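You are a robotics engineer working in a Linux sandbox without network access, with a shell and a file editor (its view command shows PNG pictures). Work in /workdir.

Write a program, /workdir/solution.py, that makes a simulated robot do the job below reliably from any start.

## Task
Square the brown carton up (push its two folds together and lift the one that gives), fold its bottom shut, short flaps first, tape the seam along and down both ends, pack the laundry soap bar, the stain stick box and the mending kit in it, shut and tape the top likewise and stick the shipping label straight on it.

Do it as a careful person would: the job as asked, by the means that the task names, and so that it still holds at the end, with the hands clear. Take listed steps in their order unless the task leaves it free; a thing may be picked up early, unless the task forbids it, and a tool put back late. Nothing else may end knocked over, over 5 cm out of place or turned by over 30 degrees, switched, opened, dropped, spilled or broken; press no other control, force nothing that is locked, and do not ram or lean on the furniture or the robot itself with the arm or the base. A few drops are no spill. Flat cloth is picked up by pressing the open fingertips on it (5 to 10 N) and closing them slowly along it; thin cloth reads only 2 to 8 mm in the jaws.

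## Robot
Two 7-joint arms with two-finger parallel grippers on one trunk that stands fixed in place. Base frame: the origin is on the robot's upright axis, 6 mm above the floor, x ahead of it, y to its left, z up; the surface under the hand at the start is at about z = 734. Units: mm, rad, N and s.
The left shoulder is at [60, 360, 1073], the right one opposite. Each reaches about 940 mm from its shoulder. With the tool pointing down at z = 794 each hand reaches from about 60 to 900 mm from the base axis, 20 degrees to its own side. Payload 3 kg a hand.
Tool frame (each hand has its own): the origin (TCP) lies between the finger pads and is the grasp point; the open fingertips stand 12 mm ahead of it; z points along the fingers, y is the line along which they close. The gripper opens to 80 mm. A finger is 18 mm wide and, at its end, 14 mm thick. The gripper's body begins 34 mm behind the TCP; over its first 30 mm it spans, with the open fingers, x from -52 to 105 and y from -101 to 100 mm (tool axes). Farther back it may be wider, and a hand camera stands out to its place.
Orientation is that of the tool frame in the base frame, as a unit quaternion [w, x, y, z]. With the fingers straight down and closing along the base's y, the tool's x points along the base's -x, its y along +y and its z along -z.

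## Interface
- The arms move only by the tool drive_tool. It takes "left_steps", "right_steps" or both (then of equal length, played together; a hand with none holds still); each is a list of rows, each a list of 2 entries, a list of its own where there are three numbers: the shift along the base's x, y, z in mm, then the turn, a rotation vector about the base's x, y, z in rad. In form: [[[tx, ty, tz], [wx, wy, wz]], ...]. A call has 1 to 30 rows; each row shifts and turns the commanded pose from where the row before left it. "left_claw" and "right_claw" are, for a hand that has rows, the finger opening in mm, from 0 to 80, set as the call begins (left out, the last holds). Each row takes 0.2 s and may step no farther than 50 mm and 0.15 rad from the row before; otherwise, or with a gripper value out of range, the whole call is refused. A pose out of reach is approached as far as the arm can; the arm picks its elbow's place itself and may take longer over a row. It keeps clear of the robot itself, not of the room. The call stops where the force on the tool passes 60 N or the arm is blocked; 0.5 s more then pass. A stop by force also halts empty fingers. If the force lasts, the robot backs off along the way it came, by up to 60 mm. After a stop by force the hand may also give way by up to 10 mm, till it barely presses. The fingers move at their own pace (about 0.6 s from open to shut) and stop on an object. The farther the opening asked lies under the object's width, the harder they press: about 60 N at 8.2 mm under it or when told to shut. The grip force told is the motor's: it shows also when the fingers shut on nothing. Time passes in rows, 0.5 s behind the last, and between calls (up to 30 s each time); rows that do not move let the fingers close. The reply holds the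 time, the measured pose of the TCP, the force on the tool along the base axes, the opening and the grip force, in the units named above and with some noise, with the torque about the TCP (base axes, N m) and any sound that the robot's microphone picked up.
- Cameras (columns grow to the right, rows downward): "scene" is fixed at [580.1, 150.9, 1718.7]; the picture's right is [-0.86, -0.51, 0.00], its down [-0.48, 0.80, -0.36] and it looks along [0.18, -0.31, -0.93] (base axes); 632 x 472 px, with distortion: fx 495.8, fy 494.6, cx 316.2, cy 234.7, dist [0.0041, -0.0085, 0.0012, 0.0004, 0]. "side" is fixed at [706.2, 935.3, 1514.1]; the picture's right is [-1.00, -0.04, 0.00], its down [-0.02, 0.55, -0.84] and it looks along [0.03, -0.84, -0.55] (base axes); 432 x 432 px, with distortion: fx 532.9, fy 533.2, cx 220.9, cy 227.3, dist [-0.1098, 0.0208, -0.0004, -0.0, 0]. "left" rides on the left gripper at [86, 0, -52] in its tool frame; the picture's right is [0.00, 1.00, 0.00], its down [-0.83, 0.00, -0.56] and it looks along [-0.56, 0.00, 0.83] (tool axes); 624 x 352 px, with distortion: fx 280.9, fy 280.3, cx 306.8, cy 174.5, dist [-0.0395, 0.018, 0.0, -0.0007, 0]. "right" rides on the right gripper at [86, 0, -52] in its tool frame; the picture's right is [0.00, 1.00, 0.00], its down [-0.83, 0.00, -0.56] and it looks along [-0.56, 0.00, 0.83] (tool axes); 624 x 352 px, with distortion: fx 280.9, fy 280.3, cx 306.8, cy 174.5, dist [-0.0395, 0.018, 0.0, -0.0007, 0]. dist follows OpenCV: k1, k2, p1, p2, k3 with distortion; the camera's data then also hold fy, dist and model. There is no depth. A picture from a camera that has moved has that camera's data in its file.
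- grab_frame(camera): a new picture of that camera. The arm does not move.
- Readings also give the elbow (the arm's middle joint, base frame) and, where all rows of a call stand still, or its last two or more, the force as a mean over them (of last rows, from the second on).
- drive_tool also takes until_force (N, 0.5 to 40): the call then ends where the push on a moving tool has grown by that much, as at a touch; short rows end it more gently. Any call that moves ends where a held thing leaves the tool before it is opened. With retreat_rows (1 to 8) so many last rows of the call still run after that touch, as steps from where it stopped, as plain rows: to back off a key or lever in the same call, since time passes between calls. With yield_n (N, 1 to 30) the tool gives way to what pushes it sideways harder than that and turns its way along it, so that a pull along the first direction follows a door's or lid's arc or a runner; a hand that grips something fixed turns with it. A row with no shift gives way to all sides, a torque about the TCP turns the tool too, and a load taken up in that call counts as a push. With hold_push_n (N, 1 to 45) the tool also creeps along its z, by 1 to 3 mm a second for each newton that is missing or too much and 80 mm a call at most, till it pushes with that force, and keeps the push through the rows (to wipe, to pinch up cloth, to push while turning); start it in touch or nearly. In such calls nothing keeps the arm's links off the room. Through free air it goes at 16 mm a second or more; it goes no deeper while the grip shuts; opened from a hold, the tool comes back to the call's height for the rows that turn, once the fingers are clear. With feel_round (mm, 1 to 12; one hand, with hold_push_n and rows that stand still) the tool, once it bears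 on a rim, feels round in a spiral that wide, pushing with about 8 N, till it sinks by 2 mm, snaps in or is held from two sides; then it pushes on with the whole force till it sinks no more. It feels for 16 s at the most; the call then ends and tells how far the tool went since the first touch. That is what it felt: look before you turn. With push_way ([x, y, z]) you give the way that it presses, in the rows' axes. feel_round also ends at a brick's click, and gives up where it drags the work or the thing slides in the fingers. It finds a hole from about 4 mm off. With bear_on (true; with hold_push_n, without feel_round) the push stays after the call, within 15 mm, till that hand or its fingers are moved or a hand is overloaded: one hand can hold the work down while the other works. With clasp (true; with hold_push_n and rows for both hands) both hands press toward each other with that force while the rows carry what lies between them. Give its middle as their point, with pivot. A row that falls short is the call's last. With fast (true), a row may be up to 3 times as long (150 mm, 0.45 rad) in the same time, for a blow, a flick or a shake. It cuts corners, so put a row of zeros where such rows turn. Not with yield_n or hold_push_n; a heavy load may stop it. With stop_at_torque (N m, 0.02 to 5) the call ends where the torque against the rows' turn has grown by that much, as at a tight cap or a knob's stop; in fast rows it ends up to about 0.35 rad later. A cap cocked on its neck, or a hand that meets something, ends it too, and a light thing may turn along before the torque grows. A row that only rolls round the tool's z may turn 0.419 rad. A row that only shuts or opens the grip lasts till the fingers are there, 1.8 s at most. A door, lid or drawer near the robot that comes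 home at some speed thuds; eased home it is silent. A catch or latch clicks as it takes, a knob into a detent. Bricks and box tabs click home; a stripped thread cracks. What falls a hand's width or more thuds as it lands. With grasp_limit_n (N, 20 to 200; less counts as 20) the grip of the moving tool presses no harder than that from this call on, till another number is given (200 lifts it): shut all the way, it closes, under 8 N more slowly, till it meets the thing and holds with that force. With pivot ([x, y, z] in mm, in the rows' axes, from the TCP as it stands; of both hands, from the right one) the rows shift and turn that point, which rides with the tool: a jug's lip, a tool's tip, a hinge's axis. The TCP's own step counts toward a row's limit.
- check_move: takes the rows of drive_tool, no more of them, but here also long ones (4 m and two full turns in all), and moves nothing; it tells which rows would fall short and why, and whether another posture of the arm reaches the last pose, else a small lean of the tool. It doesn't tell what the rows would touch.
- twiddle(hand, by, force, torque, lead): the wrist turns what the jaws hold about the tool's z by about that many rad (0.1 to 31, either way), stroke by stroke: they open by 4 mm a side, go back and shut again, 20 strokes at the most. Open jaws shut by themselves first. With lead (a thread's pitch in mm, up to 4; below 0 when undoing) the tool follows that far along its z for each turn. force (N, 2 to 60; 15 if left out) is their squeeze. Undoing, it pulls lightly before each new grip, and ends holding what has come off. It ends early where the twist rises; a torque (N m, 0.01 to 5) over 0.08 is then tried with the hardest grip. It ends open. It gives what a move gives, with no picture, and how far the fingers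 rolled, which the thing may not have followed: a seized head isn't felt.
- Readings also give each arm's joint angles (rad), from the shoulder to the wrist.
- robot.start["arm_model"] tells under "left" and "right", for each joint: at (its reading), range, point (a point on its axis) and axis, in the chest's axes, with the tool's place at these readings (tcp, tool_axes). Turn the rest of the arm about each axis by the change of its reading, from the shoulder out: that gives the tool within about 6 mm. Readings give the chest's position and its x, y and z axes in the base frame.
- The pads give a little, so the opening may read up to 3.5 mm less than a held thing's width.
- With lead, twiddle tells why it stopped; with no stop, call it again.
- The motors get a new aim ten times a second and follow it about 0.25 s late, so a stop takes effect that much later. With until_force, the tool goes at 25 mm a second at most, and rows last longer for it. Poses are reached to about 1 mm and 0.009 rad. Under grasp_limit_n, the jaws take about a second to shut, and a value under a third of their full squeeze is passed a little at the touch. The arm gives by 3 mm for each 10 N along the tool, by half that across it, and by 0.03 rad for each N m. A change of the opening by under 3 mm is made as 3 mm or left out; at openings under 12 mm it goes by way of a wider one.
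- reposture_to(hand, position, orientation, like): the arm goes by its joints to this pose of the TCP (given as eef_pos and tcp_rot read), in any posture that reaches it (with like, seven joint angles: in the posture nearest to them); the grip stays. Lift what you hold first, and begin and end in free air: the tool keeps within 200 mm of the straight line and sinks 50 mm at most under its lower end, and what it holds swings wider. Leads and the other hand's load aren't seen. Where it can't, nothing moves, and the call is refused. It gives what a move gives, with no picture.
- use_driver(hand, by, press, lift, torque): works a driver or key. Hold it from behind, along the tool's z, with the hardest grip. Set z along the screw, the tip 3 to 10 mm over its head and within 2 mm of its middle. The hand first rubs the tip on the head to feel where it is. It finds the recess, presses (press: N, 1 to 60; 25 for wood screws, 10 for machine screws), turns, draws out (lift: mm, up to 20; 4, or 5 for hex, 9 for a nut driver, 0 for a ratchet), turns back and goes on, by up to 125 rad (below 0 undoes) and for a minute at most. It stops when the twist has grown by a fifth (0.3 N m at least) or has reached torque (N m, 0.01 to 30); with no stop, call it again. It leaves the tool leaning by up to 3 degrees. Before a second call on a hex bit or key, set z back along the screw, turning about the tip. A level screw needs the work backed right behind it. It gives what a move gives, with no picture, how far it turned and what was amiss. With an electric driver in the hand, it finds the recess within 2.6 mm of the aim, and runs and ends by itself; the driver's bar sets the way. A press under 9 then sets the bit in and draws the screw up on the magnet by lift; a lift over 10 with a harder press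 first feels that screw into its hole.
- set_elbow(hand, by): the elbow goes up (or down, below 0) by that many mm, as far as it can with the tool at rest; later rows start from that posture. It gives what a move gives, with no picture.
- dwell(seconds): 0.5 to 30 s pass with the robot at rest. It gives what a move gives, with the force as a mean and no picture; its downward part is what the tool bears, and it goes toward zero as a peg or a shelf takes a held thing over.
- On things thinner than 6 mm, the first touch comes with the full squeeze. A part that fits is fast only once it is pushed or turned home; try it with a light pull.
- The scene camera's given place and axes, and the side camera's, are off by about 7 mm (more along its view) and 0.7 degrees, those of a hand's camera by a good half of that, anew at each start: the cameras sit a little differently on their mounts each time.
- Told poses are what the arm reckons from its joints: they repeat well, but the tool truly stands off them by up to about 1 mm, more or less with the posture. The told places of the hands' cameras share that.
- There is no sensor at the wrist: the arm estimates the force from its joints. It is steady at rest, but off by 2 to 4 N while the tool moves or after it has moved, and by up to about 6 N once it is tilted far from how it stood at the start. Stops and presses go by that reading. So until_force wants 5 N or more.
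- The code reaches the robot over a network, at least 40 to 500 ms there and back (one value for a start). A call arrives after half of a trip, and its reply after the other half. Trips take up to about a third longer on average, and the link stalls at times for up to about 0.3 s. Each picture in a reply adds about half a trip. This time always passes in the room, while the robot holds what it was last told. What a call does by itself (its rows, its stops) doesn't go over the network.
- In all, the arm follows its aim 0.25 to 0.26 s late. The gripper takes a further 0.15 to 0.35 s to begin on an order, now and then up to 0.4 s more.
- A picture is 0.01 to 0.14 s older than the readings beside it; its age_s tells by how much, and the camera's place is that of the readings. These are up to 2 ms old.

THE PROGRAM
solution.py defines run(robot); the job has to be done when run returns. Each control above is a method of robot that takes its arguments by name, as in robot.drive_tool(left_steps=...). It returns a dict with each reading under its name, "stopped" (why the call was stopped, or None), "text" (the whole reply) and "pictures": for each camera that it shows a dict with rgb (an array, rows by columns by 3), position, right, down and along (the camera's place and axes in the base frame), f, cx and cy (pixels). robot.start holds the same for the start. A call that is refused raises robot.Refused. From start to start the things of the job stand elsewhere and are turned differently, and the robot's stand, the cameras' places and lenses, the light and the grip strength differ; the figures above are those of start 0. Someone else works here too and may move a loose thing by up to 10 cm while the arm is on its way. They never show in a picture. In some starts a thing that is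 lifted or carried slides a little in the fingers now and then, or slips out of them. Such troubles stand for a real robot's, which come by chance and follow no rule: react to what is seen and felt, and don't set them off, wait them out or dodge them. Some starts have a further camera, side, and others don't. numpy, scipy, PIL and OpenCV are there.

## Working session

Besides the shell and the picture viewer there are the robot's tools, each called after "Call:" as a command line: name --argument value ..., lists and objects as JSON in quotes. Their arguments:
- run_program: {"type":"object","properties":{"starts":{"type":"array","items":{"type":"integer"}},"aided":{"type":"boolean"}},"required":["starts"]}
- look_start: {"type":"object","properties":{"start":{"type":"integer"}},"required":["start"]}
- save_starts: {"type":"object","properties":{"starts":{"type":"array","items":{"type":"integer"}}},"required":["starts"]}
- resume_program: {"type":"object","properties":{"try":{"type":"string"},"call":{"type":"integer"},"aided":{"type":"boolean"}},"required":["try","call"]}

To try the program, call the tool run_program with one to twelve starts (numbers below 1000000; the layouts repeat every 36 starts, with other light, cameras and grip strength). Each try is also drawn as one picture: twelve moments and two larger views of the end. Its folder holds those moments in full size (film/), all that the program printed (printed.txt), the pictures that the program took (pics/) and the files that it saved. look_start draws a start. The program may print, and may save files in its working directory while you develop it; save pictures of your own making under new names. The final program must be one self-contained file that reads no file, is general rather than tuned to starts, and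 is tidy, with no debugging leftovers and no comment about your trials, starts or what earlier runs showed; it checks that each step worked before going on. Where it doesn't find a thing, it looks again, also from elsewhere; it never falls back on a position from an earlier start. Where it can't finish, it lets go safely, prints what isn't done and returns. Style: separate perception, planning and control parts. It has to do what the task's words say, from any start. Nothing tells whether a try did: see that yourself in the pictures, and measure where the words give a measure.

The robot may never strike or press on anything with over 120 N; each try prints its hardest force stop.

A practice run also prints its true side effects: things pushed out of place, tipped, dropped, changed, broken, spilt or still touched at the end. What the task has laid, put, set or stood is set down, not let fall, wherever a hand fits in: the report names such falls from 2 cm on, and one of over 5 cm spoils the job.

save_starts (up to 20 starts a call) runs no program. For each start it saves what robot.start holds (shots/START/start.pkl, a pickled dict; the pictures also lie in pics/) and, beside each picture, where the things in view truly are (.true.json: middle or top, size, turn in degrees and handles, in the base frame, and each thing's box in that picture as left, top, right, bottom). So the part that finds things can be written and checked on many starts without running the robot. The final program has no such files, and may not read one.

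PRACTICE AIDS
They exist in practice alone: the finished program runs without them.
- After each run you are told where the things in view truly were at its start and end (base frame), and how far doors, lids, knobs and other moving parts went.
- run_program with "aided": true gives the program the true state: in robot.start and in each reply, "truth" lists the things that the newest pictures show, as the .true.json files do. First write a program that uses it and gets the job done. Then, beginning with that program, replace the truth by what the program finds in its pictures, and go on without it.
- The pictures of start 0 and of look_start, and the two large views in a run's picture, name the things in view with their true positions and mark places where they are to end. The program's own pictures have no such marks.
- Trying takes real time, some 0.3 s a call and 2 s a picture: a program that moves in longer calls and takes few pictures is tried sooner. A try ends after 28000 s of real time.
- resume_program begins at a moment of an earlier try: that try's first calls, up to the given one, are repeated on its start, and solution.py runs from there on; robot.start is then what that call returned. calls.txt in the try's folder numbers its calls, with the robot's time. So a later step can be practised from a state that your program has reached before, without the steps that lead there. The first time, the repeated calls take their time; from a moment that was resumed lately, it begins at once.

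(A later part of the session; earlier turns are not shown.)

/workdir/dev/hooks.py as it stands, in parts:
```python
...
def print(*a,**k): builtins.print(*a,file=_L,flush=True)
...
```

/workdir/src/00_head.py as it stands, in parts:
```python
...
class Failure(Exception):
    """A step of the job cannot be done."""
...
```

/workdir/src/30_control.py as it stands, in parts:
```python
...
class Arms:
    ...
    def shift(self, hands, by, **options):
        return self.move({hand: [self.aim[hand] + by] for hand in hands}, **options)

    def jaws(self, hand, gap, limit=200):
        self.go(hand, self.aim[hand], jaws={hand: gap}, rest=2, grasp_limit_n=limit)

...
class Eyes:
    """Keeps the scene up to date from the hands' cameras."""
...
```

```bash
cd /workdir; cat src/00_head.py src/20_poses.py src/30_control.py
```

```text
"""Erect a flat carton, tape its bottom, pack three goods, tape its top and label it.

Parts: measures, perception (hand cameras), planning (reach and clearance),
control (arm motion) and the job itself. Units are mm, N, s and rad; angles
in tables of poses are degrees.
"""
import itertools
from collections import namedtuple

import cv2
import numpy as np
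from scipy.optimize import least_squares
from scipy.spatial.transform import Rotation

X, Y, Z = np.eye(3)
HANDS = ("left", "right")
SIDE = {"left": 1, "right": -1}
rad = np.radians


class Failure(Exception):
    """A step of the job cannot be done."""


def vec(*values):
    return np.array(values, float)


def unit(v):
    return np.asarray(v, float) / np.linalg.norm(v)


def turn(rotvec):
    return cv2.Rodrigues(np.asarray(rotvec, float))[0]


def rotvec(matrix):
    return Rotation.from_matrix(matrix).as_rotvec()


def wrap(angle, period=2 * np.pi):
    return (angle + period / 2) % period - period / 2


def axes(z, x):
    """The rotation with that z axis whose x axis is nearest to x."""
    z = unit(z)
    x = unit(x - z * np.dot(x, z))
    return np.c_[x, np.cross(z, x), z]


class Pose:
    """A place p and a rotation R; calling it maps local points to its parent's frame."""

    def __init__(self, p, R=np.eye(3)):
        self.p, self.R = np.asarray(p, float), R

    def __call__(self, *point):
        return self.p + np.asarray(point[0] if len(point) == 1 else point, float) @ self.R.T

    def __matmul__(self, other):
        return Pose(self(other.p), self.R @ other.R)

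    def __add__(self, shift):
        return Pose(self.p + shift, self.R)

    def local(self, point):
        return (np.asarray(point, float) - self.p) @ self.R

    def inverse(self):
        return Pose(-self.p @ self.R, self.R.T)

    def toward(self, other, part):
        return Pose(self.p + part * (other.p - self.p), turn(part * rotvec(other.R @ self.R.T)) @ self.R)

    @property
    def yaw(self):
        return np.arctan2(self.R[1, 0], self.R[0, 0])


def flat(x, y, z, yaw):
    return Pose((x, y, z), turn(Z * yaw))


def block(x, y, z):
    """The corners of the box with those three ranges."""
    return np.array(list(itertools.product(x, y, z)), float)


def drum(x, y, radius, heights):
    angles = np.linspace(0, 2 * np.pi, 28, endpoint=False)
    return np.array([(x + radius * np.cos(a), y + radius * np.sin(a), z) for a in angles for z in heights])


# ----------------------------------------------------------------------------
# Measures of the hand and of the things
# ----------------------------------------------------------------------------

DOWN = axes(-Z, -X)
FINGERTIP = 12
CAMERA = Pose((86, 0, -52), np.c_[Y, unit((-.8275, 0, -.5615)), unit((-.5615, 0, .8275))])

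CARTON, GUN, LABEL, BOARD = "carton", "tape gun", "shipping label", "instruction board"
SOAP, STICK, KIT = "laundry soap bar", "stain stick box", "mending kit"
GOODS = {SOAP: vec(95, 50, 34), STICK: vec(100, 36, 36), KIT: vec(85, 52, 28)}

# The standing carton's frame lies on the table under its middle, x along the seam.
HALF_LONG, HALF_WIDE, OPEN_HEIGHT, SHUT_HEIGHT, FLAP = 124, 89, 189, 105.5, 85
# The flat carton's frame lies under the middle of its lower long wall, y toward the left fold.
LEFT_FOLD, RIGHT_FOLD, HALF_TUBE = 120, -290, 136.5

# The gun's frame lies on the table under its middle, x toward its head.
GUN_GRASP, GUN_ROLLER, GUN_HUB = vec(-40, -18, 29), vec(141, -50, 29), vec(39, 9, 54)

# The label's frame lies on the table under its middle, x from its free end to the feeder.
LABEL_LONG, LABEL_WIDE, FEEDER_HEIGHT = 114, 76, 75



# ----------------------------------------------------------------------------
# Planning I: the hands' poses for each step, in the frame of the thing handled
# ----------------------------------------------------------------------------

def sin(degrees):
    return np.sin(rad(degrees))


def cos(degrees):
    return np.cos(rad(degrees))


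def tip(point, z, x):
    """The tool's pose with the middle between its fingertips at that point."""
    return Pose(point - FINGERTIP * unit(z), axes(z, x))


def at_left_fold(x, y, z, lean):
    """The edges of both fingertips at a point of the left fold."""
    outward = vec(0, cos(lean), -sin(lean))
    return tip(vec(x, y, z) + 9 * outward, vec(0, -sin(lean), -cos(lean)), outward)


def at_right_fold(x, y, z, lean):
    """The open hand over the carton, the pad edge of its outer finger at a point of the right fold."""
    return tip(vec(x, y + 40 * cos(lean), z + 40 * sin(lean)), vec(0, sin(lean), -cos(lean)), -X)


def raising(x, angle, slide, off=0.):
    """Both hands on the folds with the end walls at that angle; the carton slides right as it opens."""
    squeeze = np.interp(angle, (2, 15, 30), (10, 6, 2))
    lean = np.clip(angle - 50, 8, 30)
    height = 1 + 17 * sin(lean)
    inward, up = squeeze * unit((240 + 170 * cos(angle), 170 * sin(angle)))
    shift = -Y * slide * np.interp(angle, (15, 50), (0, 1))
    left = at_left_fold(x, LEFT_FOLD - squeeze + 3 * sin(angle) ** 4 - max(height - 8, 0) * cos(angle), height, lean)
    right = at_right_fold(x, -120 - 170 * cos(angle) - 4 * sin(angle) + inward,
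                          2 + 170 * sin(angle) - .7 * up + 4 * sin(angle) ** 4, 15)
    return {"left": left + shift + off * Y, "right": right + shift + off * -Y}


def racking(x, angle, off=0., clear=None):
    """The right hand hooked over the tube's upper right corner, its inner finger pressing on top or clear of it."""
    press = np.interp(angle, (70, 85, 100, 112, 135), (6, 17, 17, 10, 6)) if clear is None else -clear
    return at_right_fold(x, -123 - 170 * cos(angle) - off, 8 + 170 * sin(angle) - press, 3)


def backing(x, angle, off=0.):
    """The left hand as a stop for the tube's foot, giving way to the wall that comes over it."""
    return raising(x, min(angle, 80), 0, off)["left"] + Y * np.interp(angle, (83, 100), (0, 26))


def clasping(hand, half):
    """Flat fingertips on the face at that distance along y, the camera toward z."""
    return tip(Y * SIDE[hand] * half, -Y * SIDE[hand], Z)


def tumbling(start, goal, size, way, lift):
    """The poses of a box's middle during a quarter turn about its y axis, just above the table."""
    return [start.toward(goal, part) @ Pose(Z * (lift + (size[2] * cos(90 * part) + size[0] * sin(90 * part)) / 2),
                                            turn(Y * way * part * np.pi / 2)) for part in np.linspace(0, 1, 7)]


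def on_short_flap(hand, facing, height, angle):
    """The open hand beyond the carton's end, its inner finger on the short flap."""
    radius = np.interp(angle, (-25, 0, 90), (64, 58, 42))
    x = 122 - radius * sin(angle) + 9 * cos(angle) + 47
    z = height - 6 + radius * cos(angle) + 4 * sin(angle)
    return tip(vec(SIDE[hand] * x, -12 * facing, z), vec(0, facing * sin(12), -cos(12)), Y * facing)


def on_long_flap(hand, height, angle, radius=55, lean=25):
    side = SIDE[hand]
    outward, normal = vec(0, side * cos(lean), -sin(lean)), vec(0, side * cos(angle), sin(angle))
    point = vec(0, side * (85 - radius * sin(angle)), height - 3 + radius * cos(angle))
    return tip(point + normal * (4 + 8 * abs(normal @ outward)), vec(0, -side * sin(lean), -cos(lean)), outward)


def pinching_flap(side, facing, height):
    return tip(vec(0, side * 87, height + 57), -Z, X * facing)


def straddling(z):
    """The open hand with a finger on each long flap, near the seam's near end."""
    return tip(vec(-85, 0, z), -Z, -X)


def steadying(z):
    """The left hand on the left long flap, leaning out of the gun's way."""
    return tip(vec(0, 62, z), vec(0, -sin(35), -cos(35)), Y)


def holding_gun(back, lean):
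    return Pose(GUN_GRASP - back * X, axes(vec(sin(lean), 0, -cos(lean)), -X))


def gun_at(x, z, tilt, y=0.):
    """The gun with its roller at that point, its handle tilted from upright toward the near end."""
    rotation = turn(-Y * rad(tilt)) @ np.c_[-Z, X, -Y]
    return Pose(vec(x, y, z) - rotation @ GUN_ROLLER, rotation)


# The roller's way: x, height over the shut top, the gun's tilt and, where it is off the seam, y.
TAPE_APPROACH = [(100, 60, 0, -200), (150, 40, 0, -100), (150, 30, 0), (147, -57, 0)]
TAPE_UP = [(128, -57, 0), (128, 0, 0), (128, 4, 10), (124, 7, 20), (115, 7, 25), (86, 7, 25)]
TAPE_ALONG = [(-20, 7, 40), (-120, 7, 40)]
TAPE_DOWN = [(-135, 7, 41), (-141, 1, 42), (-140, -6, 43), (-130, -7, 45), (-130, -19, 49), (-130, -49, 56), (-130, -59, 57)]
TAPE_CUT = [(-131, -59, 38)]
TAPE_LEAVE = [(-160, -39, 38), (-160, 41, 20), (-160, 50, 20, -200)]


def pinching_label(x, z, slope, swing):
    """The fingers on the faces of the label's sloping end, the hand swung aside in that end's plane."""
    return tip(vec(x, 0, z), vec(cos(slope), 0, -sin(slope)) * cos(swing) + Y * sin(swing), Y)


def peeling(swing):
    way = [(-85, 14), (-37, 8.5), (-37, 18), (-42, 48), (-57, 98)]
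    return [pinching_label(x - 6 * abs(sin(swing)), FEEDER_HEIGHT + z, 30, swing) for x, z in way]


def laying(swing):
    """The label's far edge touches down first; the hand then swings about that edge."""
    way = [(48, 35, 25), (48, 35, -3), (35, 40, 0), (25, 47, 0), (15, 55, 0), (7, 60, 0), (1, 62, 0), (-2, 62, 0)]
    return [pinching_label(LABEL_LONG / 2 - 80 * cos(rise) - 17 * cos(slope), 80 * sin(rise) + 17 * sin(slope) + up,
                           slope, swing) for rise, slope, up in way]


def holding_good(name, lean):
    """The hand near one end of a good that reaches out under the camera."""
    length, _, height = GOODS[name]
    return tip(vec(13 - length / 2, 0, height - 19), vec(-sin(lean), 0, -cos(lean)), X)


def eyeing_good(name):
    """The hand over a good, turned as for the grip and tilted so that its camera looks down on it."""
    return holding_good(name, -20) + vec(-10, 0, 110)


# Where the fingertips let each good go: x, z and the hand's roll. The kit lies on the other two.
SLOTS = {SOAP: (25, 38, 17), STICK: (-25, 40, -17), KIT: (0, 62, 0)}


def stowing(name, up=0.):
    """The hand in the open carton, leaning toward its camera so that it fits between the long walls."""
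    x, z, roll = SLOTS[name]
    rotation = turn(-Y * rad(roll)) @ axes(vec(0, sin(30), -cos(30)), -Y)
    return tip(vec(x, 63, z + up), rotation[:, 2], rotation[:, 0])


def pressing(point, yaw, slant=0 * X):
    return tip(point, slant - Z, -vec(cos(yaw), sin(yaw), 0))


# Both hands' first looks: x, half the distance between the hands, their turn inward and their tilt.
SURVEY = [(400, 270, 0, 0), (520, 240, 45, 12), (640, 210, 85, 0)]
# Looks for a missing thing: the shift from where it is expected, azimuth, pitch and distance.
SEARCH = [((0, 0), 0, 70, 330), ((0, 0), -50, 60, 380), ((0, 0), 50, 60, 380), ((-150, 0), 0, 85, 420),
          ((0, 200), 0, 70, 420), ((0, -200), 0, 70, 420), ((150, 0), -20, 60, 420)]


def viewing(target, azimuth, pitch, distance):
    along = vec(cos(azimuth) * cos(pitch), sin(azimuth) * cos(pitch), -sin(pitch))
    return Pose(target - distance * along, axes(along, vec(-sin(azimuth), cos(azimuth), 0))) @ CAMERA.inverse()


# ----------------------------------------------------------------------------
# Control: moving the arms, and pointing their cameras
# ----------------------------------------------------------------------------

class Stopped(Failure):
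    """A move ended before its goal."""


def along(way, part):
    place = part * (len(way) - 1)
    k = min(int(place), len(way) - 2)
    return way[k].toward(way[k + 1], place - k)


def rows_between(start, goal, step, twist):
    return max(np.linalg.norm(goal.p - start.p) / step, np.linalg.norm(rotvec(goal.R @ start.R.T)) / twist)


class Arms:
    """Drives the hands through poses and keeps the latest readings."""

    STIFFNESS = 3.

    def __init__(self, robot, planner):
        self.robot, self.planner, self.scene = robot, planner, planner.scene
        self.reading = robot.start
        self.aim = {hand: self.pose(hand) for hand in HANDS}
        self.heard = ""

    def pose(self, hand):
        w, x, y, z = self.reading[hand + "_tcp_rot"]
        return Pose(self.reading[hand + "_eef_pos"], Rotation.from_quat((x, y, z, w)).as_matrix())

    def force(self, hand):
        return vec(*self.reading[hand + "_force"])

    def joints(self, hand):
        return vec(*self.reading[hand + "_joint angles"])

    def gap(self, hand):
        return self.reading[hand + "_finger_gap"]

    def squeeze(self, hand):
        return self.reading[hand + "_grasp_force"]

    def _note(self, reading):
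        self.reading = reading
        self.heard += " ".join(line for line in reading["text"].splitlines() if line.startswith("heard"))

    def _on_aim(self, hand):
        return rows_between(self.pose(hand), self.aim[hand], 7 + .7 * np.linalg.norm(self.force(hand)), .12) < 1

    def move(self, ways, step=45., twist=.14, rest=0, jaws=None, **options):
        """Takes the hands together through their poses; tells whether until_force ended the move."""
        passed = {hand: [self.aim[hand]] for hand in ways}
        for goals in zip(*ways.values()):
            count = max(rows_between(passed[hand][-1], goal, step, twist) for hand, goal in zip(ways, goals))
            parts = np.linspace(0, 1, max(int(np.ceil(count - 1e-3)), 1) + 1)[1:]
            for hand, goal in zip(ways, goals):
                passed[hand] += [passed[hand][-1].toward(goal, part) for part in parts]
        rows = {hand: [[(b.p - a.p).tolist(), rotvec(b.R @ a.R.T).tolist()] for a, b in zip(poses, poses[1:])]
                + [[[0, 0, 0], [0, 0, 0]]] * rest for hand, poses in passed.items()}
        options.update({hand + "_claw": float(gap) for hand, gap in (jaws or {}).items()})
        for first in range(0, max(map(len, rows.values())), 30):
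            self._note(self.robot.drive_tool(**{hand + "_steps": rows[hand][first:first + 30] for hand in ways}, **options))
            self.aim.update({hand: poses[:first + 31][-1] for hand, poses in passed.items()})
            reason = self.reading["stopped"]
            if reason or not all(map(self._on_aim, ways)):
                self.aim.update({hand: self.pose(hand) for hand in ways})
                if reason and "until_force" in options:
                    return True
                raise Stopped(reason or "a hand fell short of its goal")
        return False

    def go(self, hand, *poses, **options):
        return self.move({hand: poses}, **options)

    def shift(self, hands, by, **options):
        return self.move({hand: [self.aim[hand] + by] for hand in hands}, **options)

    def jaws(self, hand, gap, limit=200):
        self.go(hand, self.aim[hand], jaws={hand: gap}, rest=2, grasp_limit_n=limit)

    def wait(self, seconds):
        for _ in range(int(np.ceil(seconds / 30))):
            self._note(self.robot.dwell(seconds=max(seconds / np.ceil(seconds / 30), .5)))

    def press(self, hand, force, reach):
        """Goes down in small steps, from just above a thing, until it bears that force."""
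        free, start = self.force(hand)[2], self.aim[hand].p[2]
        while self.force(hand)[2] - free < force:
            if start - self.aim[hand].p[2] >= reach:
                return False
            self.shift([hand], -Z * max((force + free - self.force(hand)[2]) / self.STIFFNESS, .7), rest=2)
        return True

    def _reposture(self, hand, pose, joints):
        x, y, z, w = Rotation.from_matrix(pose.R).as_quat()
        try:
            self._note(self.robot.reposture_to(hand=hand, position=pose.p.tolist(), orientation=[w, x, y, z], like=joints.tolist()))
        except self.robot.Refused:
            return False
        self.aim[hand] = self.pose(hand)
        return True

    def obstacles(self, moving, without=()):
        """The things on the table and the hands that stand still."""
        shapes = (((-55, -101, -260), (60, 101, -37)), ((0, -20, -90), (114, 20, -50)), ((-9, -55, -40), (9, 55, 12)))
        return self.scene.obstacles(*without) + [Box(self.aim[hand], *shape) for hand in HANDS if hand not in moving for shape in shapes]

    def travel(self, *strokes, above=0., without=(), twist=.14, open_jaws=True):
        """Takes hands through free air to the start of their strokes, or to that far above it."""
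        strokes = {stroke.hand: stroke._replace(poses=[stroke.poses[0] + Z * above, *stroke.poses]) for stroke in strokes}
        obstacles = self.obstacles(strokes, without)
        routes = {hand: self.planner.route(stroke, self.aim[hand], self.joints(hand), obstacles) for hand, stroke in strokes.items()}
        count = max(sum(rows_between(a, b, 42, .93 * twist) for a, b in zip(way, way[1:])) for way, _ in routes.values())
        parts = np.linspace(0, 1, int(count) + 2)
        jaws = {hand: stroke.gap for hand, stroke in strokes.items() if open_jaws}
        try:
            self.move({hand: [along(way, part) for part in parts] for hand, (way, _) in routes.items()}, 49, 1.06 * twist, jaws=jaws)
        except Stopped:
            if self.reading["stopped"] or not all([self._reposture(hand, way[-1], joints) for hand, (way, joints) in routes.items()]):
                raise
        for hand, (way, joints) in routes.items():
            if np.abs(self.joints(hand) - joints).max() > .5:
                self._reposture(hand, way[-1], joints)
        self.move({hand: stroke.poses[:1] for hand, stroke in strokes.items()}, 30, rest=1)

    def parking(self, hand):
        return Stroke(hand, [Pose((380, {"left": 460, "right": -600}[hand], self.scene.table + 330), DOWN)])

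    def park(self, *hands):
        self.travel(*map(self.parking, hands))


class Eyes:
    """Keeps the scene up to date from the hands' cameras."""

    def __init__(self, robot, arms):
        self.robot, self.arms, self.planner, self.scene = robot, arms, arms.planner, arms.scene
        self.mounts = {hand: np.zeros(6) for hand in HANDS}
        self.chroma = {}

    def snap(self, hand):
        picture = self.robot.grab_frame(camera=hand)["pictures"][hand]
        view = View(picture, self.mounts[hand], self.arms.gap(hand), self.chroma.get(hand))
        self.chroma[hand] = view.chroma
        return view

    def look(self, target, azimuths, pitch, distance):
        """Views of the target; azimuths names the hands, each with its ways of looking, best first."""
        obstacles = self.arms.obstacles(azimuths)
        strokes = [self.planner.viewpoint(hand, target, ways, pitch, distance, obstacles) for hand, ways in azimuths.items()]
        strokes = [stroke for stroke in strokes if stroke]
        if strokes:
            self.arms.travel(*strokes)
        return [self.snap(stroke.hand) for stroke in strokes]

    def survey(self):
        """Finds the table and the things on it, and learns how the cameras sit on their mounts."""
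        scene, views = self.scene, []
        for x, spread, yaw, tilt in SURVEY:
            rotations = {hand: turn(-Z * SIDE[hand] * rad(yaw)) @ turn(Y * rad(tilt)) @ DOWN for hand in HANDS}
            middle = scene.poses[CARTON].p[1] - 70 if CARTON in scene.poses else -150
            self.arms.travel(*[Stroke(hand, [Pose((x, middle + SIDE[hand] * spread, scene.table + 300), rotations[hand])]) for hand in HANDS])
            views += map(self.snap, HANDS)
            if CARTON not in scene.poses:
                scene.poses.update((CARTON, pose) for pose in (find_flat_carton([view], scene.table) for view in views[-2:]) if pose)
        if CARTON not in scene.poses:
            raise Failure("the carton was not found")
        self._take_stock(views, 12)
        scene.table = self._touch_table(views)
        self._take_stock(views, .3)
        for name in (GUN, LABEL, *GOODS):
            if name not in scene.poses:
                self.seek(name)

    def _take_stock(self, views, height_doubt):
        scene = self.scene
        scene.poses[CARTON] = calibrate(views, list(self.mounts.values()), scene.poses[CARTON], scene.table, height_doubt)
        scene.table = scene.poses[CARTON].p[2]
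        scene.top = find_table_top(views, scene.table)
        if scene.top is None:
            raise Failure("the table was not found")
        found = {name: find(name, views, scene.table) for name in (BOARD, GUN, LABEL, *GOODS)}
        scene.poses.update((name, pose) for name, pose in found.items() if pose)

    def _touch_table(self, views):
        plan = self.planner.table_touch(lambda points: ground_map(views, "table", points).min() > .6)
        if plan is None:
            raise Failure("no bare spot of the table is in reach")
        hand = plan.strokes[0].hand
        self.arms.travel(plan.strokes[0], above=35)
        self.arms.shift([hand], -22 * Z, step=6, rest=1)
        if not self.arms.shift([hand], -35 * Z, step=2.5, until_force=6):
            raise Failure("the table was not felt")
        height = self.arms.pose(hand).p[2] - FINGERTIP
        self.arms.shift([hand], 60 * Z, step=20)
        return height

    def update(self, views, *names):
        """Takes the things' places from the views; tells whether any has moved."""
        moved = False
        for name in names:
            known = self.scene.poses[name]
            if in_sight(name, known, views):
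                found = track(name, known, views) or find(name, views, self.scene.table)
                if found:
                    self.scene.poses[name] = found
                else:
                    self.seek(name)
                moved |= not found or np.linalg.norm(found.p - known.p) > 7 or abs(wrap(found.yaw - known.yaw, np.pi)) > .12
        return moved

    def seek(self, name):
        """Looks for a thing from one place after another."""
        scene, hand = self.scene, "right" if name in (GUN, CARTON) else "left"
        middle = scene.poses[name].p if name in scene.poses else scene.poses[CARTON].p + Y * SIDE[hand] * 300
        self.arms.park(*set(HANDS) - {hand})
        for shift, azimuth, pitch, distance in SEARCH:
            views = self.look(middle + vec(*shift, 0), {hand: (azimuth, azimuth / 2, 0)}, pitch, distance)
            found = find(name, views, scene.table)
            if found:
                scene.poses[name] = found
                return
        raise Failure(f"the {name} was not found")

    def round_carton(self, height):
        """A view of the carton from each hand's side."""
        return self.look(self.scene.poses[CARTON].p + Z * height, {"left": (-50, -35, -65), "right": (50, 35, 65)}, 48, 430)

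    def measure_standing(self, height, long_flaps=(), short_flaps=()):
        """Updates the standing carton's place from new views; the flaps' angles are as expected."""
        for _ in range(2):
            views = self.round_carton(height / 2 + 30)
            found = fit_standing(views, self.scene.poses[CARTON], height, long_flaps, short_flaps)
            if found:
                top = height + FLAP * cos(min(found.long_flaps, default=90))
                self.scene.set_carton(found.pose, (2 * HALF_LONG, 2 * HALF_WIDE, top))
                return found, views
        raise Failure("the carton does not stand as it should")
```

```bash
cd /workdir; cat dev/x2.py; N=70 W=170 ./lg 042_start74 | head -80
```

```text
def _x(self):
    arms=self.arms; hand='left'
    for name in (STICK,):
        L,W,H=GOODS[name]
        for trial in range(7):
            plan=self.planner.good_grip(hand,name); end,lean,play=plan.option
            arms.travel(plan.strokes[0],arms.parking('right'))
            known=self.scene.poses[name]
            if self.eyes.update([self.eyes.snap(hand)],name): continue
            pose=self.scene.poses[name]
            grip=flat(*pose.p, known.yaw + wrap(pose.yaw - known.yaw, np.pi) + end) @ holding_good(name, lean)
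            arms.go(hand, grip + 60 * Z, grip + 30 * Z, step=20, rest=1)
            if arms.go(hand, grip, step=4, until_force=7): arms.shift([hand],40*Z); continue
            arms.jaws(hand,W+1)
            lifted=[]
            for ph in (4,4.2,4.4,4.6,4.8,5,5.2,5.5,5.8,6.1,6.4,6.7,8,8.3,8.6):
                arms.jaws(hand,W+ph); g=arms.gap(hand); arms.jaws(hand,W-.45); F=arms.squeeze(hand)
                print('PH',ph,g,arms.gap(hand),F)
                if F>3 and all(abs(F-f)>1.3 for f in lifted):
                    lifted.append(F); f0=arms.force(hand)[2]
                    arms.shift([hand],20*Z,step=10); arms.wait(6); print('PH   lifted',arms.force(hand)[2]-f0,dbg(self,hand)[name].get('tilt')); arms.shift([hand],-20*Z,step=4)
            arms.jaws(hand,W+12); arms.shift([hand],60*Z); dbg(self,hand)
            break
    raise Failure('x')
Job.square_up=_x
=== STEP 0 find the things call 0 real 0s cpu 0s
[1] 3s travel |l 400,120,1040 F-1,2,0 |r 400,-420,1040 F-1,2,2
[2] 5s travel |l 400,120,1040 F-1,2,0 |r 400,-420,1040 F-1,1,-0
[3] snap<survey PIC left carto:602,-132,735/-84 bw=178 lw=2 rw=2
[4] snap<survey PIC right carto:602,-132,735/-84 bw=178 lw=2 rw=2
[5] 8s travel |l 520,38,1040 F-4,3,2 |r 519,-443,1040 F0,2,0
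[6] 9s travel |l 520,38,1040 F-3,2,2 |r 519,-443,1040 F-1,1,-2
[7] snap<survey PIC left carto:602,-132,735/-84 bw=178 lw=2 rw=2
[8] snap<survey PIC right carto:602,-132,735/-84 bw=178 lw=2 rw=2
[9] 12s travel |l 639,7,1041 F-2,2,1 |r 639,-413,1040 F-1,1,0
[10] 13s travel |l 640,7,1040 F-1,2,1 |r 639,-413,1040 F-1,1,1
[11] snap<survey PIC left carto:602,-132,735/-84 bw=178 lw=2 rw=2
[12] snap<survey PIC right carto:602,-132,735/-84 bw=178 lw=2 rw=2
     calibrate -> 602.1,-131.6,5.5 
     find instruction board -> 885.8,-80.0,-0.7 
     find tape gun -> 750.1,-483.9,3.7 
     find shipping label -> 728.1,147.9,-10.6 
     find laundry soap bar -> 577.2,72.6,174.1 
     find stain stick box -> 440.3,116.4,106.7 
     find mending kit -> 609.3,188.4,12.8 
[13] 20s travel |r 481,-493,779 F1,1,0 g14.4
[14] 21s travel |r 481,-492,779 F0,2,0 g14.4
[15] 23s _touch_table |r 481,-493,756 F-1,2,0 g14.4
[16] 25s _touch_table |r 481,-493,745 F-2,2,1 g14.4 stopped in row 7 (right hand): the force on the tool changed by as much as was asked; the commanded pose now lies on t
[17] 26s _touch_table |r 481,-492,805 F-1,1,0 g14.4
     _touch_table -> 733.20 
     calibrate -> 601.9,-131.4,5.6 
     find instruction board -> 885.5,-80.0,-0.5 
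     find tape gun -> 750.4,-483.2,3.7 
     find shipping label -> 727.4,148.3,-10.3 
     find laundry soap bar -> 576.6,72.8,-6.0 
     find stain stick box -> 439.6,116.1,106.4 
     find mending kit -> 608.6,188.3,12.9 
=== STEP 1 square the carton up call 17 real 24s cpu 7s
     good_grip left stain stick box -> (0 26 20) 
[18] 33s travel |l 454,68,871 F-2,0,2 g56.0 |r 381,-599,1063 F0,2,-1
[19] 35s travel |l 454,68,871 F-2,0,2 g56.0 |r 380,-600,1063 F0,3,1
[20] snap<_x PIC left carto:602,-132,735/-84 bw=178 lw=2
     track stain stick box -> 439.9,115.0,106.1 
[21] 38s _x  |l 448,85,791 F-2,2,0 g56.0
[22] 40s _x  |l 448,85,760 F0,1,0 g56.0
[23] 42s jaws |l 449,85,760 F0,1,0 g37.0
[24] 43s jaws |l 449,85,760 F0,1,0 g40.0
[25] 44s jaws |l 448,85,760 F0,2,0 g35.4/7.2
PH 4 40.0 35.4 7.2
[26] 45s _x  |l 449,85,780 F0,2,-4 g35.4/7.0
[27] 52s wait<_x dwell |l 448,85,780 F-1,2,-4 g35.4/7.6 |r 380,-600,1063 F-0,1,-0
[28] dbg<_x PIC left bw=178 lw=2
      F l -0.2,0.5,-0.7 F-1,2,-4 r 0.2,0.1,-0.4 F-0,1,-0
PH   lifted -3.9 0
[29] 54s _x  |l 449,85,760 F-3,1,3 g35.4/6.6
[30] 55s jaws |l 449,85,760 F-2,-0,1 g40.3
[31] 57s jaws |l 449,85,760 F-2,-0,1 g35.8/1.4
PH 4.2 40.3 35.8 1.4
[32] 58s jaws |l 449,85,760 F-2,-0,1 g41.0
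[33] 60s jaws |l 449,85,760 F-2,-1,1 g36.0/0.6
PH 4.4 41.0 36.0 0.6
[34] 61s jaws |l 449,85,760 F-2,-0,1 g41.0
[35] 64s jaws |l 449,85,760 F-1,-0,1 g35.4 heard: crack
PH 4.6 41.0 35.4 0.1
[36] 65s jaws |l 449,85,760 F-1,-0,1 g40.3
[37] 67s jaws |l 449,85,760 F-1,-0,1 g35.4
PH 4.8 40.3 35.4 0.0
[38] 68s jaws |l 449,85,760 F-1,-0,1 g41.4
[39] 70s jaws |l 449,85,760 F-1,-0,1 g35.4
PH 5 41.4 35.4 0.0
[40] 71s jaws |l 449,85,760 F-1,-0,1 g41.4
[41] 73s jaws |l 449,85,760 F-1,-0,1 g35.4
PH 5.2 41.4 35.4 0.1
[42] 74s jaws |l 449,85,760 F-1,-0,1 g41.4
```

```bash
cd /workdir; sed -n 1,260p src/25_plan.py
```

```text
# ----------------------------------------------------------------------------
# Planning II: reach, clearance, and the choice of places and grips
# ----------------------------------------------------------------------------

NO_LOAD = np.zeros((0, 4))

# Poses that a hand (or, with no hand, a thing) goes through; load holds balls (x, y, z, radius) that go along.
Stroke = namedtuple("Stroke", "hand poses gap load", defaults=(80, NO_LOAD))
Plan = namedtuple("Plan", "option strokes")

HAND_BALLS = np.array(
    [(0, y, -59, 22) for y in range(-80, 81, 20)] + [(0, y, -80, 30) for y in range(-72, 73, 36)]
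    + [(x, y, -47, 10) for x in (-10, 10) for y in (-91, 91)]
    + [(-40, y, z, 13) for y in (-6, 6) for z in (-58, -72)]
    + [(95, 0, -69, 19), (60, 0, -82, 12), (-50, -50, -130, 18)] + [(0, 0, z, 44) for z in (-140, -175, -210, -240)], float)
GUN_BALLS = vec((39, 9, 29, 58), (100, -35, 29, 32), (135, -42, 29, 32), (-135, -18, 29, 22))
LABEL_BALLS = vec((-20, 0, 45, 25), (20, 0, 45, 25), (-20, 0, 90, 30), (20, 0, 90, 30))


def finger_balls(gap):
    return np.array([(0, side * (gap / 2 + out), z, radius) for side in (1, -1)
                     for out, z, radius in ((7, 4, 9), (8, -9, 9.5), (12, -25, 13))])


def carried(balls, pose):
    return np.c_[pose(balls[:, :3]), balls[:, 3]]


def edge_balls(size, bottom):
    """Points along the edges of a box whose middle lies over the origin."""
    corners = block(*[(-side / 2, side / 2) for side in size[:2]], (bottom, bottom + size[2]))
    points = np.vstack([np.linspace(a, b, int(np.linalg.norm(b - a) / 25) + 2)
                        for a, b in itertools.combinations(corners, 2) if np.count_nonzero(a - b) == 1])
    return np.c_[points, np.full(len(points), 3.)]


class Box(namedtuple("Box", "pose low high rounding", defaults=(0,))):
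    def distance(self, points):
        def outside(beyond):
            return np.linalg.norm(np.maximum(beyond, 0), axis=-1) + np.minimum(beyond.max(-1), 0)

        local = self.pose.local(points)
        beyond = np.maximum(self.low - local, local - self.high)
        return outside(np.stack([outside(beyond[..., :2]) - self.rounding, beyond[..., 2]], -1))


class Scene:
    """What is known of the table and the things on it."""

    def __init__(self):
        self.table = 740.
        self.top = None
        self.poses = {}
        self.shapes = {name: [(size * (-.5, -.5, 0), size * (.5, .5, 1))] for name, size in GOODS.items()}
        self.shapes[CARTON] = [((-HALF_TUBE, RIGHT_FOLD, 0), (HALF_TUBE, LEFT_FOLD, 14))]
        self.shapes[GUN] = [((-153, -30, 0), (0, -6, 47)), (GUN_HUB * (1, 1, 0), GUN_HUB, 54), ((50, -63, 0), (154, -18, 58))]
        self.shapes[LABEL] = [((-33, -60, 0), (85, 60, FEEDER_HEIGHT)), ((-57, -38, 70), (0, 38, 77))]

    def set_carton(self, pose, size):
        self.poses[CARTON] = pose
        self.shapes[CARTON] = [(np.multiply(size, (-.5, -.5, 0)), np.multiply(size, (.5, .5, 1)))]

    def obstacles(self, *without):
        boxes = [Box(pose, *shape) for name, pose in self.poses.items() if name not in without + (BOARD,)
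                 for shape in self.shapes[name]]
        if BOARD in self.poses:
            boxes.append(Box(self.poses[BOARD] @ Pose(0 * X, turn(Y * rad(23))), (0, -240, -50), (150, 240, 310)))
        return boxes

    def carton_walls(self, pose):
        return [Box(pose @ flat(0, 0, 0, yaw), low, (HALF_LONG, HALF_WIDE, OPEN_HEIGHT)) for yaw in (0, np.pi)
                for low in ((HALF_LONG - 4, -HALF_WIDE, 0), (-HALF_LONG, HALF_WIDE - 4, 0))]

    def overhang(self, pose, size):
        """How far a corner of that footprint reaches over the table's edge; below 0 where none does."""
        corners = pose(block((-size[0] / 2, size[0] / 2), (-size[1] / 2, size[1] / 2), [0]))
        return -min(cv2.pointPolygonTest(self.top, (x, y), True) for x, y, _ in corners)


class Arm:
    """The kinematics of one arm, for many postures at once."""

    EASY = vec(.2, -.1, .1, 2.2, 0, 1, 0)

    def __init__(self, start, hand):
        model, chest = start["arm_model"][hand], Pose(start["chest position"], np.array(start["chest axes"]).T)
        self.zero = np.array(model["at"])
        self.low, self.high = np.array(model["range"]).T
        self.points, self.axes = chest(model["point"]), np.array([chest.R @ unit(axis) for axis in model["axis"]])
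        self.tool = chest @ Pose(model["tcp"], np.array(model["tool_axes"]).T)
        self.crosses = np.array([np.cross(np.eye(3), axis) for axis in self.axes])

    def forward(self, joints):
        """The tool's places and rotations, and a point on each joint's axis with that axis."""
        rotation, shift = np.tile(np.eye(3), (len(joints), 1, 1)), np.zeros((len(joints), 3))
        points, ways = np.empty((2, len(joints), 7, 3))
        for k, cross in enumerate(self.crosses):
            points[:, k], ways[:, k] = rotation @ self.points[k] + shift, rotation @ self.axes[k]
            angle = (joints[:, k] - self.zero[k])[:, None, None]
            rotation = rotation @ (np.eye(3) + np.sin(angle) * cross + (1 - np.cos(angle)) * (cross @ cross))
            shift = points[:, k] - rotation @ self.points[k]
        return rotation @ self.tool.p + shift, rotation @ self.tool.R, points, ways

    def solve(self, places, rotations, joints, rounds):
        """Postures for the poses, found from the given ones, and their slack; the last joint is left free."""
        middle, half = (self.low + self.high) / 2, (self.high - self.low) / 2
        for left in range(rounds, -1, -1):
            tool, rotation, points, ways = self.forward(joints)
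            miss = np.c_[(places - tool) / 300, rotvec(rotations @ rotation.transpose(0, 2, 1))]
            if not left:
                break
            rates = np.concatenate([np.cross(ways, tool[:, None] - points) / 300, ways], 2)
            jacobian = rates.transpose(0, 2, 1)
            ease = .4 * ((joints - middle) / half) ** 7 * (1, 1, 1, 1, 1, 1, 0) + .03 * (joints - self.EASY) * (1, 1, 1, 0, 0, 0, 0)
            ease = -ease[..., None] * (left > 4)
            step = (ease + rates @ np.linalg.solve(jacobian @ rates + 2e-3 * np.eye(6), miss[..., None] - jacobian @ ease))[..., 0]
            joints = joints + step / np.maximum(1, np.abs(step).max(1, keepdims=True) / .35)
            joints[:, :6] = np.clip(joints[:, :6], self.low[:6], self.high[:6])
        slack = np.minimum(joints - self.low - (0, 0, 0, .25, 0, 0, 0), self.high - joints)[:, :6].min(1)
        return joints, np.where(300 * np.linalg.norm(miss, axis=1) < 3, slack, -1)

    def roll_to(self, rotations, joints):
        """The postures with their last joint turned as near to the rotations as it can bring them."""
        _, rotation, _, ways = self.forward(joints)
        rest = Rotation.from_matrix(rotations @ rotation.transpose(0, 2, 1)).as_quat()
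        return joints + np.outer(wrap(2 * np.arctan2(np.sum(rest[:, :3] * ways[:, 6], 1), rest[:, 3])), np.eye(7)[6])

    def follow(self, places, rotations):
        """Postures along each of several ways, and the least slack to a joint's limit on each."""
        postures, slack = self._follow_from(self.EASY, places, rotations)
        for twist in (1.5, -1.5):
            tight = np.flatnonzero(slack < .15)
            if len(tight):
                others, gained = self._follow_from(self.EASY + twist * np.eye(7)[4], places[tight], rotations[tight])
                better = gained > slack[tight] + .1
                postures[tight[better]], slack[tight[better]] = others[better], gained[better]
        return postures, slack

    def _follow_from(self, seed, places, rotations):
        joints, postures, slacks = np.tile(seed, (len(places), 1)), [], []
        for k in range(places.shape[1]):
            joints, slack = self.solve(places[:, k], rotations[:, k], self.roll_to(rotations[:, k], joints), 14 if k else 30)
            postures.append(joints)
            slacks.append(slack)
        postures = np.stack(postures, 1)
        roll = postures[:, :, 6]
        off_middle = (roll.min(1) + roll.max(1) - self.low[6] - self.high[6]) / 2
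        roll += (wrap(off_middle) - off_middle)[:, None]
        return postures, np.min(slacks + [roll.min(1) - self.low[6], self.high[6] - roll.max(1)], 0)

    def wrist_balls(self, joints):
        """The middles of balls, 56 mm in radius, that fill the wrist and the forearm."""
        _, _, points, ways = self.forward(joints.reshape(-1, 7))
        wrist = [points[:, 4] + off * ways[:, 5] for off in (30, -15, -55, -90)]
        forearm = [points[:, 4] + part * (points[:, 3] - points[:, 4]) for part in (.25, .5, .75, 1)]
        return np.stack(wrist + forearm, 1).reshape(*joints.shape[:-1], -1, 3)


def stacked(ways):
    return np.array([[pose.p for pose in way] for way in ways]), np.array([[pose.R for pose in way] for way in ways])


def shortfall(value, wanted):
    """A cost that grows as a value falls short of what is wanted, without bound below 0."""
    return np.where(value > 0, 3 * np.maximum(1 - value / wanted, 0) ** 2, np.inf)


class Planner:
    """Chooses, among the ways of doing a step, one within reach and clear of the other things."""

    TUBE = vec(2 * HALF_TUBE, 2 * HALF_LONG, 2 * HALF_WIDE)
    STANDING = vec(2 * HALF_LONG, 2 * HALF_WIDE, OPEN_HEIGHT)

    def __init__(self, start, scene):
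        self.arms = {hand: Arm(start, hand) for hand in HANDS}
        self.scene = scene

    def _room(self, centres, radii, obstacles, floor=True):
        gaps = [box.distance(centres) for box in obstacles] + [centres[..., 2] - self.scene.table + (20 if floor else 1e3)]
        return (np.min(gaps, 0) - radii).min(-1)

    def _hand_room(self, stroke, places, rotations, obstacles, floor=True):
        """The clearance of a hand and its load at each of the poses."""
        def centres(balls):
            return places[..., None, :] + balls[:, :3] @ np.swapaxes(rotations, -1, -2)

        if stroke.hand is None:
            return self._room(centres(stroke.load), stroke.load[:, 3], obstacles, floor=False)
        light = np.r_[finger_balls(stroke.gap), stroke.load]
        return np.minimum(self._room(centres(light), light[:, 3], obstacles, floor=False),
                          self._room(centres(HAND_BALLS), HAND_BALLS[:, 3], obstacles, floor))

    def _arm_cost(self, strokes, obstacles):
        arm = self.arms[strokes[0].hand]
        postures, slack = arm.follow(*stacked([stroke.poses for stroke in strokes]))
        return shortfall(slack - .03, .4) + shortfall(self._room(arm.wrist_balls(postures), 62, obstacles).min(1), 25)

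    def choose(self, options, strokes_of, obstacles, cost_of=lambda option: 0, room=20, least=0):
        """The option that costs least, counting tight clearance and tight reach, as a plan; or None."""
        options = list(options)
        costs = np.array([cost_of(option) for option in options], float)
        plans = {k: strokes_of(options[k]) for k in np.flatnonzero(np.isfinite(costs))}

        def charge(batch, cost_of_strokes):
            for number in range(len(plans[batch[0]])):
                batch = [k for k in batch if np.isfinite(costs[k])]
                if batch:
                    costs[batch] += cost_of_strokes([plans[k][number] for k in batch])

        def hand_cost(strokes):
            ways = stacked([stroke.poses for stroke in strokes])
            return shortfall(self._hand_room(strokes[0], *ways, obstacles).min(1) - least, room)

        if plans:
            charge(list(plans), hand_cost)
        order, done, best = np.argsort(costs), 0, np.inf
        while done < len(order) and costs[order[done]] < best - .3:
            charge(order[done:done + 150], lambda strokes: self._arm_cost(strokes, obstacles) if strokes[0].hand else 0)
            done += 150
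            best = costs[order[:done]].min()
        if not np.isfinite(best):
            return None
        winner = order[np.argmin(costs[order[:done]])]
        return Plan(options[winner], plans[winner])

    def route(self, stroke, start, joints, obstacles):
        """A way up, across and down to the stroke's first pose, and the posture wanted before going down."""
        arm, goal = self.arms[stroke.hand], stroke.poses[0]
        wanted = arm.follow(*stacked([stroke.poses]))[0][0, 0]
        parts = np.r_[0, 0, np.linspace(0, 1, 13), 1, 1]
        seeds = joints + np.outer(parts, wanted - joints)
        rotations = arm.forward(seeds)[1]
        rotations[:3], rotations[-3:] = start.R, goal.R
        lifts = np.arange(0, 401, 25.)
        places = np.tile(start.p + np.outer(parts, goal.p - start.p), (len(lifts), 1, 1))
        places[:, 2:-2, 2] = np.maximum(places[:, 2:-2, 2], min(start.p[2], goal.p[2]) + lifts[:, None])
        places[:, [1, -2]] = (places[:, [0, -1]] + places[:, [2, -3]]) / 2
        postures, slack = arm.solve(places.reshape(-1, 3), np.tile(rotations, (len(lifts), 1, 1)), np.tile(seeds, (len(lifts), 1)), 20)
        postures, slack = postures.reshape(len(lifts), -1, 7), slack.reshape(len(lifts), -1)
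        room = np.minimum(self._hand_room(stroke, places, rotations, obstacles), self._room(arm.wrist_balls(postures), 56, obstacles))
        room = np.minimum(room, places[..., 2] - self.scene.table - FINGERTIP)
        sweep = np.linalg.norm((goal.p - start.p)[:2]) + 100 * np.linalg.norm(rotvec(goal.R @ start.R.T))
        needed = np.minimum(30, np.minimum(room[0, 0] + .3 * sweep * parts, room[0, -1] + .3 * sweep * (1 - parts)))
        cost = lifts / 400 + np.maximum(needed - room, 0).max(1) / 15 + np.maximum(-room, 0).max(1) + 3 * (slack < 0).sum(1)
        best = np.argmin(cost)
        return [Pose(p, R) for p, R in zip(places[best, 2:-2], rotations[2:-2])], postures[best, -3]

    def viewpoint(self, hand, target, azimuths, pitch, distance, obstacles):
        """A stroke to where the hand's camera sees the target, or None; earlier azimuths are preferred."""
        plan = self.choose(itertools.product(range(len(azimuths)), (0, 12, -12, 24), (1, 1.2, 1.45)),
                           lambda o: [Stroke(hand, [viewing(target, azimuths[o[0]], pitch + o[1], distance * o[2])])],
                           obstacles, lambda o: o[0] / 4 + abs(o[1]) / 30 + 2 * o[2], room=50)
        return plan and plan.strokes[0]

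    def table_touch(self, is_bare):
        """Where a hand can feel the table's height."""
        spots = [pose for pose in self._places([0], (200, 400), 40)
                 if self.scene.overhang(pose, (70, 70)) < 0 and is_bare(pose(block((-25, 0, 25), (-25, 0, 25), [0])))]
```

```bash
cd /workdir; grep -h "^PH" runs/042_start2/log.txt; for r in 039 040 041; do echo == $r; N=400 W=120 ./lg ${r}_start5 | grep -E "jaws|PH" | grep "/" | head -14; done; cat dev/hooks.py
```

```text
PH 4 40.0 35.2 13.5
PH   lifted -0.7999999999999998 0
PH 4.2 40.2 35.6 2.9
PH 4.4 40.8 35.8 1.4
PH 4.6 40.8 36.0 0.5
PH 4.8 41.0 36.0 0.2
PH 5 41.0 36.0 0.0
PH 5.2 41.0 36.0 0.0
PH 5.5 42.0 36.0 0.0
PH 5.8 42.0 36.0 0.1
PH 6.1 42.0 36.0 0.1
PH 6.4 42.0 36.0 0.1
PH 6.7 43.0 36.0 0.0
PH 8 44.0 36.0 0.0
PH 8.3 44.0 36.0 0.1
PH 8.6 45.0 36.0 0.0
== 039
[174] 462s jaws |r 522,45,768 F-2,-1,2 g50.0/21.3
== 040
[174] 462s jaws |r 524,47,768 F-1,-1,2 g50.0/21.5
[221] 551s jaws |r 530,233,773 F-1,-1,2 g36.2/1.2
[223] 559s jaws |r 530,233,773 F-1,-1,2 g36.2/0.7
[225] 567s jaws |r 530,233,773 F-1,-1,2 g36.2/0.6
[227] 570s jaws |r 530,233,773 F-1,-1,2 g36.0/4.0
[229] 577s jaws |r 530,233,773 F-1,-1,2 g36.2/0.5
[231] 580s jaws |r 530,233,773 F-2,-2,3 g35.8/13.6
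== 041
[177] 468s jaws |r 522,44,767 F-0,-1,2 g50.0/20.9
[207] 524s jaws |r 525,235,772 F0,-2,0 g36.4/1.6
[211] 535s jaws |r 525,235,772 F0,-2,0 g36.2/4.4
[247] 603s jaws |r 608,168,764 F-0,-2,3 g52.2/1.0
[251] 609s jaws |r 608,169,764 F-0,-2,3 g52.0/4.4


# ======== DEV ONLY ========
import builtins, pickle, sys, time, traceback, base64, zlib
np.set_printoptions(precision=2, suppress=True, linewidth=170)
_L=open('log.txt','w')
def print(*a,**k): builtins.print(*a,file=_L,flush=True)
def fm(v,n=0): return ','.join(f'{x:.{n}f}' for x in v)
def ps(p): return 'None' if p is None else f'{p.p[0]:.1f},{p.p[1]:.1f},{np.degrees(p.yaw):.1f}'
def _where():
    f=sys._getframe(2); names=[]
    while f and f.f_code.co_name!='run':
        if f.f_code.co_name not in ('move','go','shift','<lambda>','<listcomp>','call','wrapped'): names.append(f.f_code.co_name)
        f=f.f_back
    return '<'.join(names[:2])
def _truth(T):
    o=[]; a={}
    for t in T:
        n=t['name']
        if 'now' in t and n.startswith('brown'): a[''.join(w[0] for w in n.split()[2:4])]=t['now']
        elif not n.startswith('brown carton '): o.append(f"{n.split()[1][:5]}:{fm(t['centre'])}/{t['yaw']:.0f}"+(f"/t{t['tilt']:.0f}" if t.get('tilt',0)>2 else ''))
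    return ' '.join(o)+' '+' '.join(f'{k}={a[k]:.0f}' for k in sorted(a,key=lambda k:k[1:]+k[0]) if abs(a[k])>1.5)
class Spy:
    def __init__(s,robot,n): s.r=robot; s.n=n; s.start=robot.start; s.Refused=robot.Refused; s.job=None; s.t=0
    def __getattr__(s,name):
        def call(**k):
            w=_where()
            try: rep=getattr(s.r,name)(**k)
            except s.Refused as e: s.n+=1; print(f'[{s.n}] {w} {name} REFUSED',str(e)[:200]); raise
            s.n+=1
            if name=='grab_frame':
                p=rep['pictures'][k['camera']]; T=rep.get('truth') or []; T=T.get('things',T) if isinstance(T,dict) else T
                cv2.imwrite(f'v{s.n:03d}.png',p['rgb'][:,:,::-1]); h=k['camera']
                pickle.dump(dict({a:b for a,b in p.items() if a!='rgb'},truth=T,hand=h,where=w,gap=s.job.arms.gap(h) if h in HANDS else 0,state=_state(s.job)),open(f'v{s.n:03d}.pkl','wb'))
                print(f'[{s.n}] {w} PIC {h}',_truth(T)); return rep
            hs=[h for h in HANDS if h+'_steps' in k or k.get('hand')==h] or HANDS; s.t=rep['time']
            extra=[l for l in rep['text'].split('\n') if l and not l.startswith(('left_','right_','time','chest','stops so','hardest')) and 'joints allow' not in l]
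            print(f"[{s.n}] {rep['time']:.0f}s {w}",name[:6] if name!='drive_tool' else '',*[f"|{h[0]} {fm(rep[h+'_eef_pos'])} F{fm(rep[h+'_force'])} g{rep[h+'_finger_gap']:.1f}"+(f"/{rep[h+'_grasp_force']:.1f}" if rep[h+'_grasp_force']>.4 else '')+(' q'+fm(rep[h+'_joint angles'],1) if 'travel' in w or extra else '') for h in hs],*[e[:150] for e in extra])
            return rep
        return call
def _state(job):
    P=lambda p: None if p is None else (p.p.tolist(),p.R.tolist())
    sc=job.scene
    return dict(table=float(sc.table),top=None if sc.top is None else sc.top.tolist(),poses={n:P(p) for n,p in sc.poses.items()},shape=[[list(map(float,v)) for v in b] for b in sc.shapes[CARTON]],
                mounts={h:m.tolist() for h,m in job.eyes.mounts.items()},chroma={h:np.array(m).tolist() for h,m in job.eyes.chroma.items()},aim={h:P(p) for h,p in job.arms.aim.items()},home=P(job.gun_home),packer=job.packer)
def _restore(job,d):
    P=lambda p: None if p is None else Pose(p[0],np.array(p[1]))
    sc=job.scene; sc.table=d['table']; sc.top=np.float32(d['top']); sc.poses={n:P(p) for n,p in d['poses'].items()}; sc.shapes[CARTON]=[tuple(map(np.array,b)) for b in d['shape']]
    for h in HANDS: job.eyes.mounts[h][:]=d['mounts'][h]; job.eyes.chroma[h]=np.array(d['chroma'][h]); job.arms.aim[h]=P(d['aim'][h])
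    job.gun_home=P(d['home']); job.packer=d['packer']
def _show(x):
    if isinstance(x,Pose): return ps(x)
    if isinstance(x,Plan): return _show(x.option)
    if isinstance(x,(tuple,list)): return '('+' '.join(map(_show,x[:6]))+')'
    if isinstance(x,float): return f'{x:.2f}'
    return str(x)
def _trace(owner,name):
    f=owner[name] if isinstance(owner,dict) else getattr(owner,name)
    def wrapped(*a,**k):
        t=time.process_time(); r=f(*a,**k); t=time.process_time()-t
        print('    ',name,*[x for x in a if isinstance(x,str)],'->',_show(r),f'{t:.0f}s' if t>2 else ''); return r
    owner.__setitem__(name,wrapped) if isinstance(owner,dict) else setattr(owner,name,wrapped)
for _n in TRACE:
    if _n in globals(): _trace(globals(),_n)
    else:
        for _c in (Planner,Job,Eyes):
            if hasattr(_c,_n): _trace(_c,_n)
def run(robot):
    spy=Spy(robot,RESUME['call'] if RESUME else 0)
    if RESUME: spy.start=dict(RESUME['start'],**robot.start)
    job=spy.job=Job(spy); steps=job.steps(); first=0; t0=time.time(); msg='ALL DONE'
    if RESUME: _restore(job,RESUME); first=RESUME['step']
    try:
        for k in range(first,min(len(steps),LAST+1)+1):
            pickle.dump(dict(_state(job),call=spy.n,step=k,start={'arm_model':spy.start['arm_model']}),open(f'state{k}.pkl','wb'))
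            if k>=len(steps) or k>LAST: break
            print(f'=== STEP {k} {steps[k][0]} call {spy.n} real {time.time()-t0:.0f}s cpu {time.process_time():.0f}s'); steps[k][1]()
        if LAST>=len(steps)-1: job.withdraw()
    except Exception as e:
        msg=f'FAILED step {k} call {spy.n}: {type(e).__name__} {str(e)[:150]}'; print(msg); print(''.join(traceback.format_exc().splitlines(True)[-12:]))
        print('AIM',{h:(job.arms.aim[h].p,job.arms.joints(h)) for h in HANDS})
    builtins.print(msg,f'sim {spy.t:.0f}s real {time.time()-t0:.0f}s')
def dbg(job,cam='scene'):
    rep=job.arms.robot.grab_frame(camera=cam); T=rep.get('truth') or []; T=T.get('things',T) if isinstance(T,dict) else T
    print('      F',*[f"{h[0]} {fm(job.arms.pose(h).p-job.arms.aim[h].p,1)} F{fm(job.arms.force(h))}" for h in HANDS])
    return {t['name']:t for t in T}
```

```bash
cd /workdir
cat > dev/x3.py <<'E'
def _x(self):
    arms=self.arms; hand='left'
    for lim in (200,20,60):
        out=[]
        for a in (80,60,40.3,50.3,40.3,70.2,40.3,44.6,40.3,20.2,14,40.3,0,40.3,8,40.3,80,40.3):
            arms.jaws(hand,a,limit=lim); out.append(f'{a}>{arms.gap(hand)}')
        print('PH',lim,*out)
    out=[]
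    for a in (80,50,51,52,53.4,52,50.3,49,47.7,44.4):
        arms.jaws(hand,a); out.append(f'{a}>{arms.gap(hand)}')
    print('PH small',*out)
    out=[]
    for a in (80,50.3,40.3,50.6,40.3,60.3,14,40.3):
        arms.shift([hand],Z*(5 if len(out)%2 else -5),step=1,jaws={hand:a},rest=3); out.append(f'{a}>{arms.gap(hand)}')
    print('PH moving',*out)
    raise Failure('x')
Eyes.survey=_x
E
./build extra=dev/x3.py; grep -il soap runs/0[12]*/log.txt runs/0[12]*/printed.txt 2>/dev/null | head -20
```

```text
runs/013_start2/log.txt
runs/029_start5/log.txt
runs/029_start74/log.txt
runs/029_start9/log.txt
```

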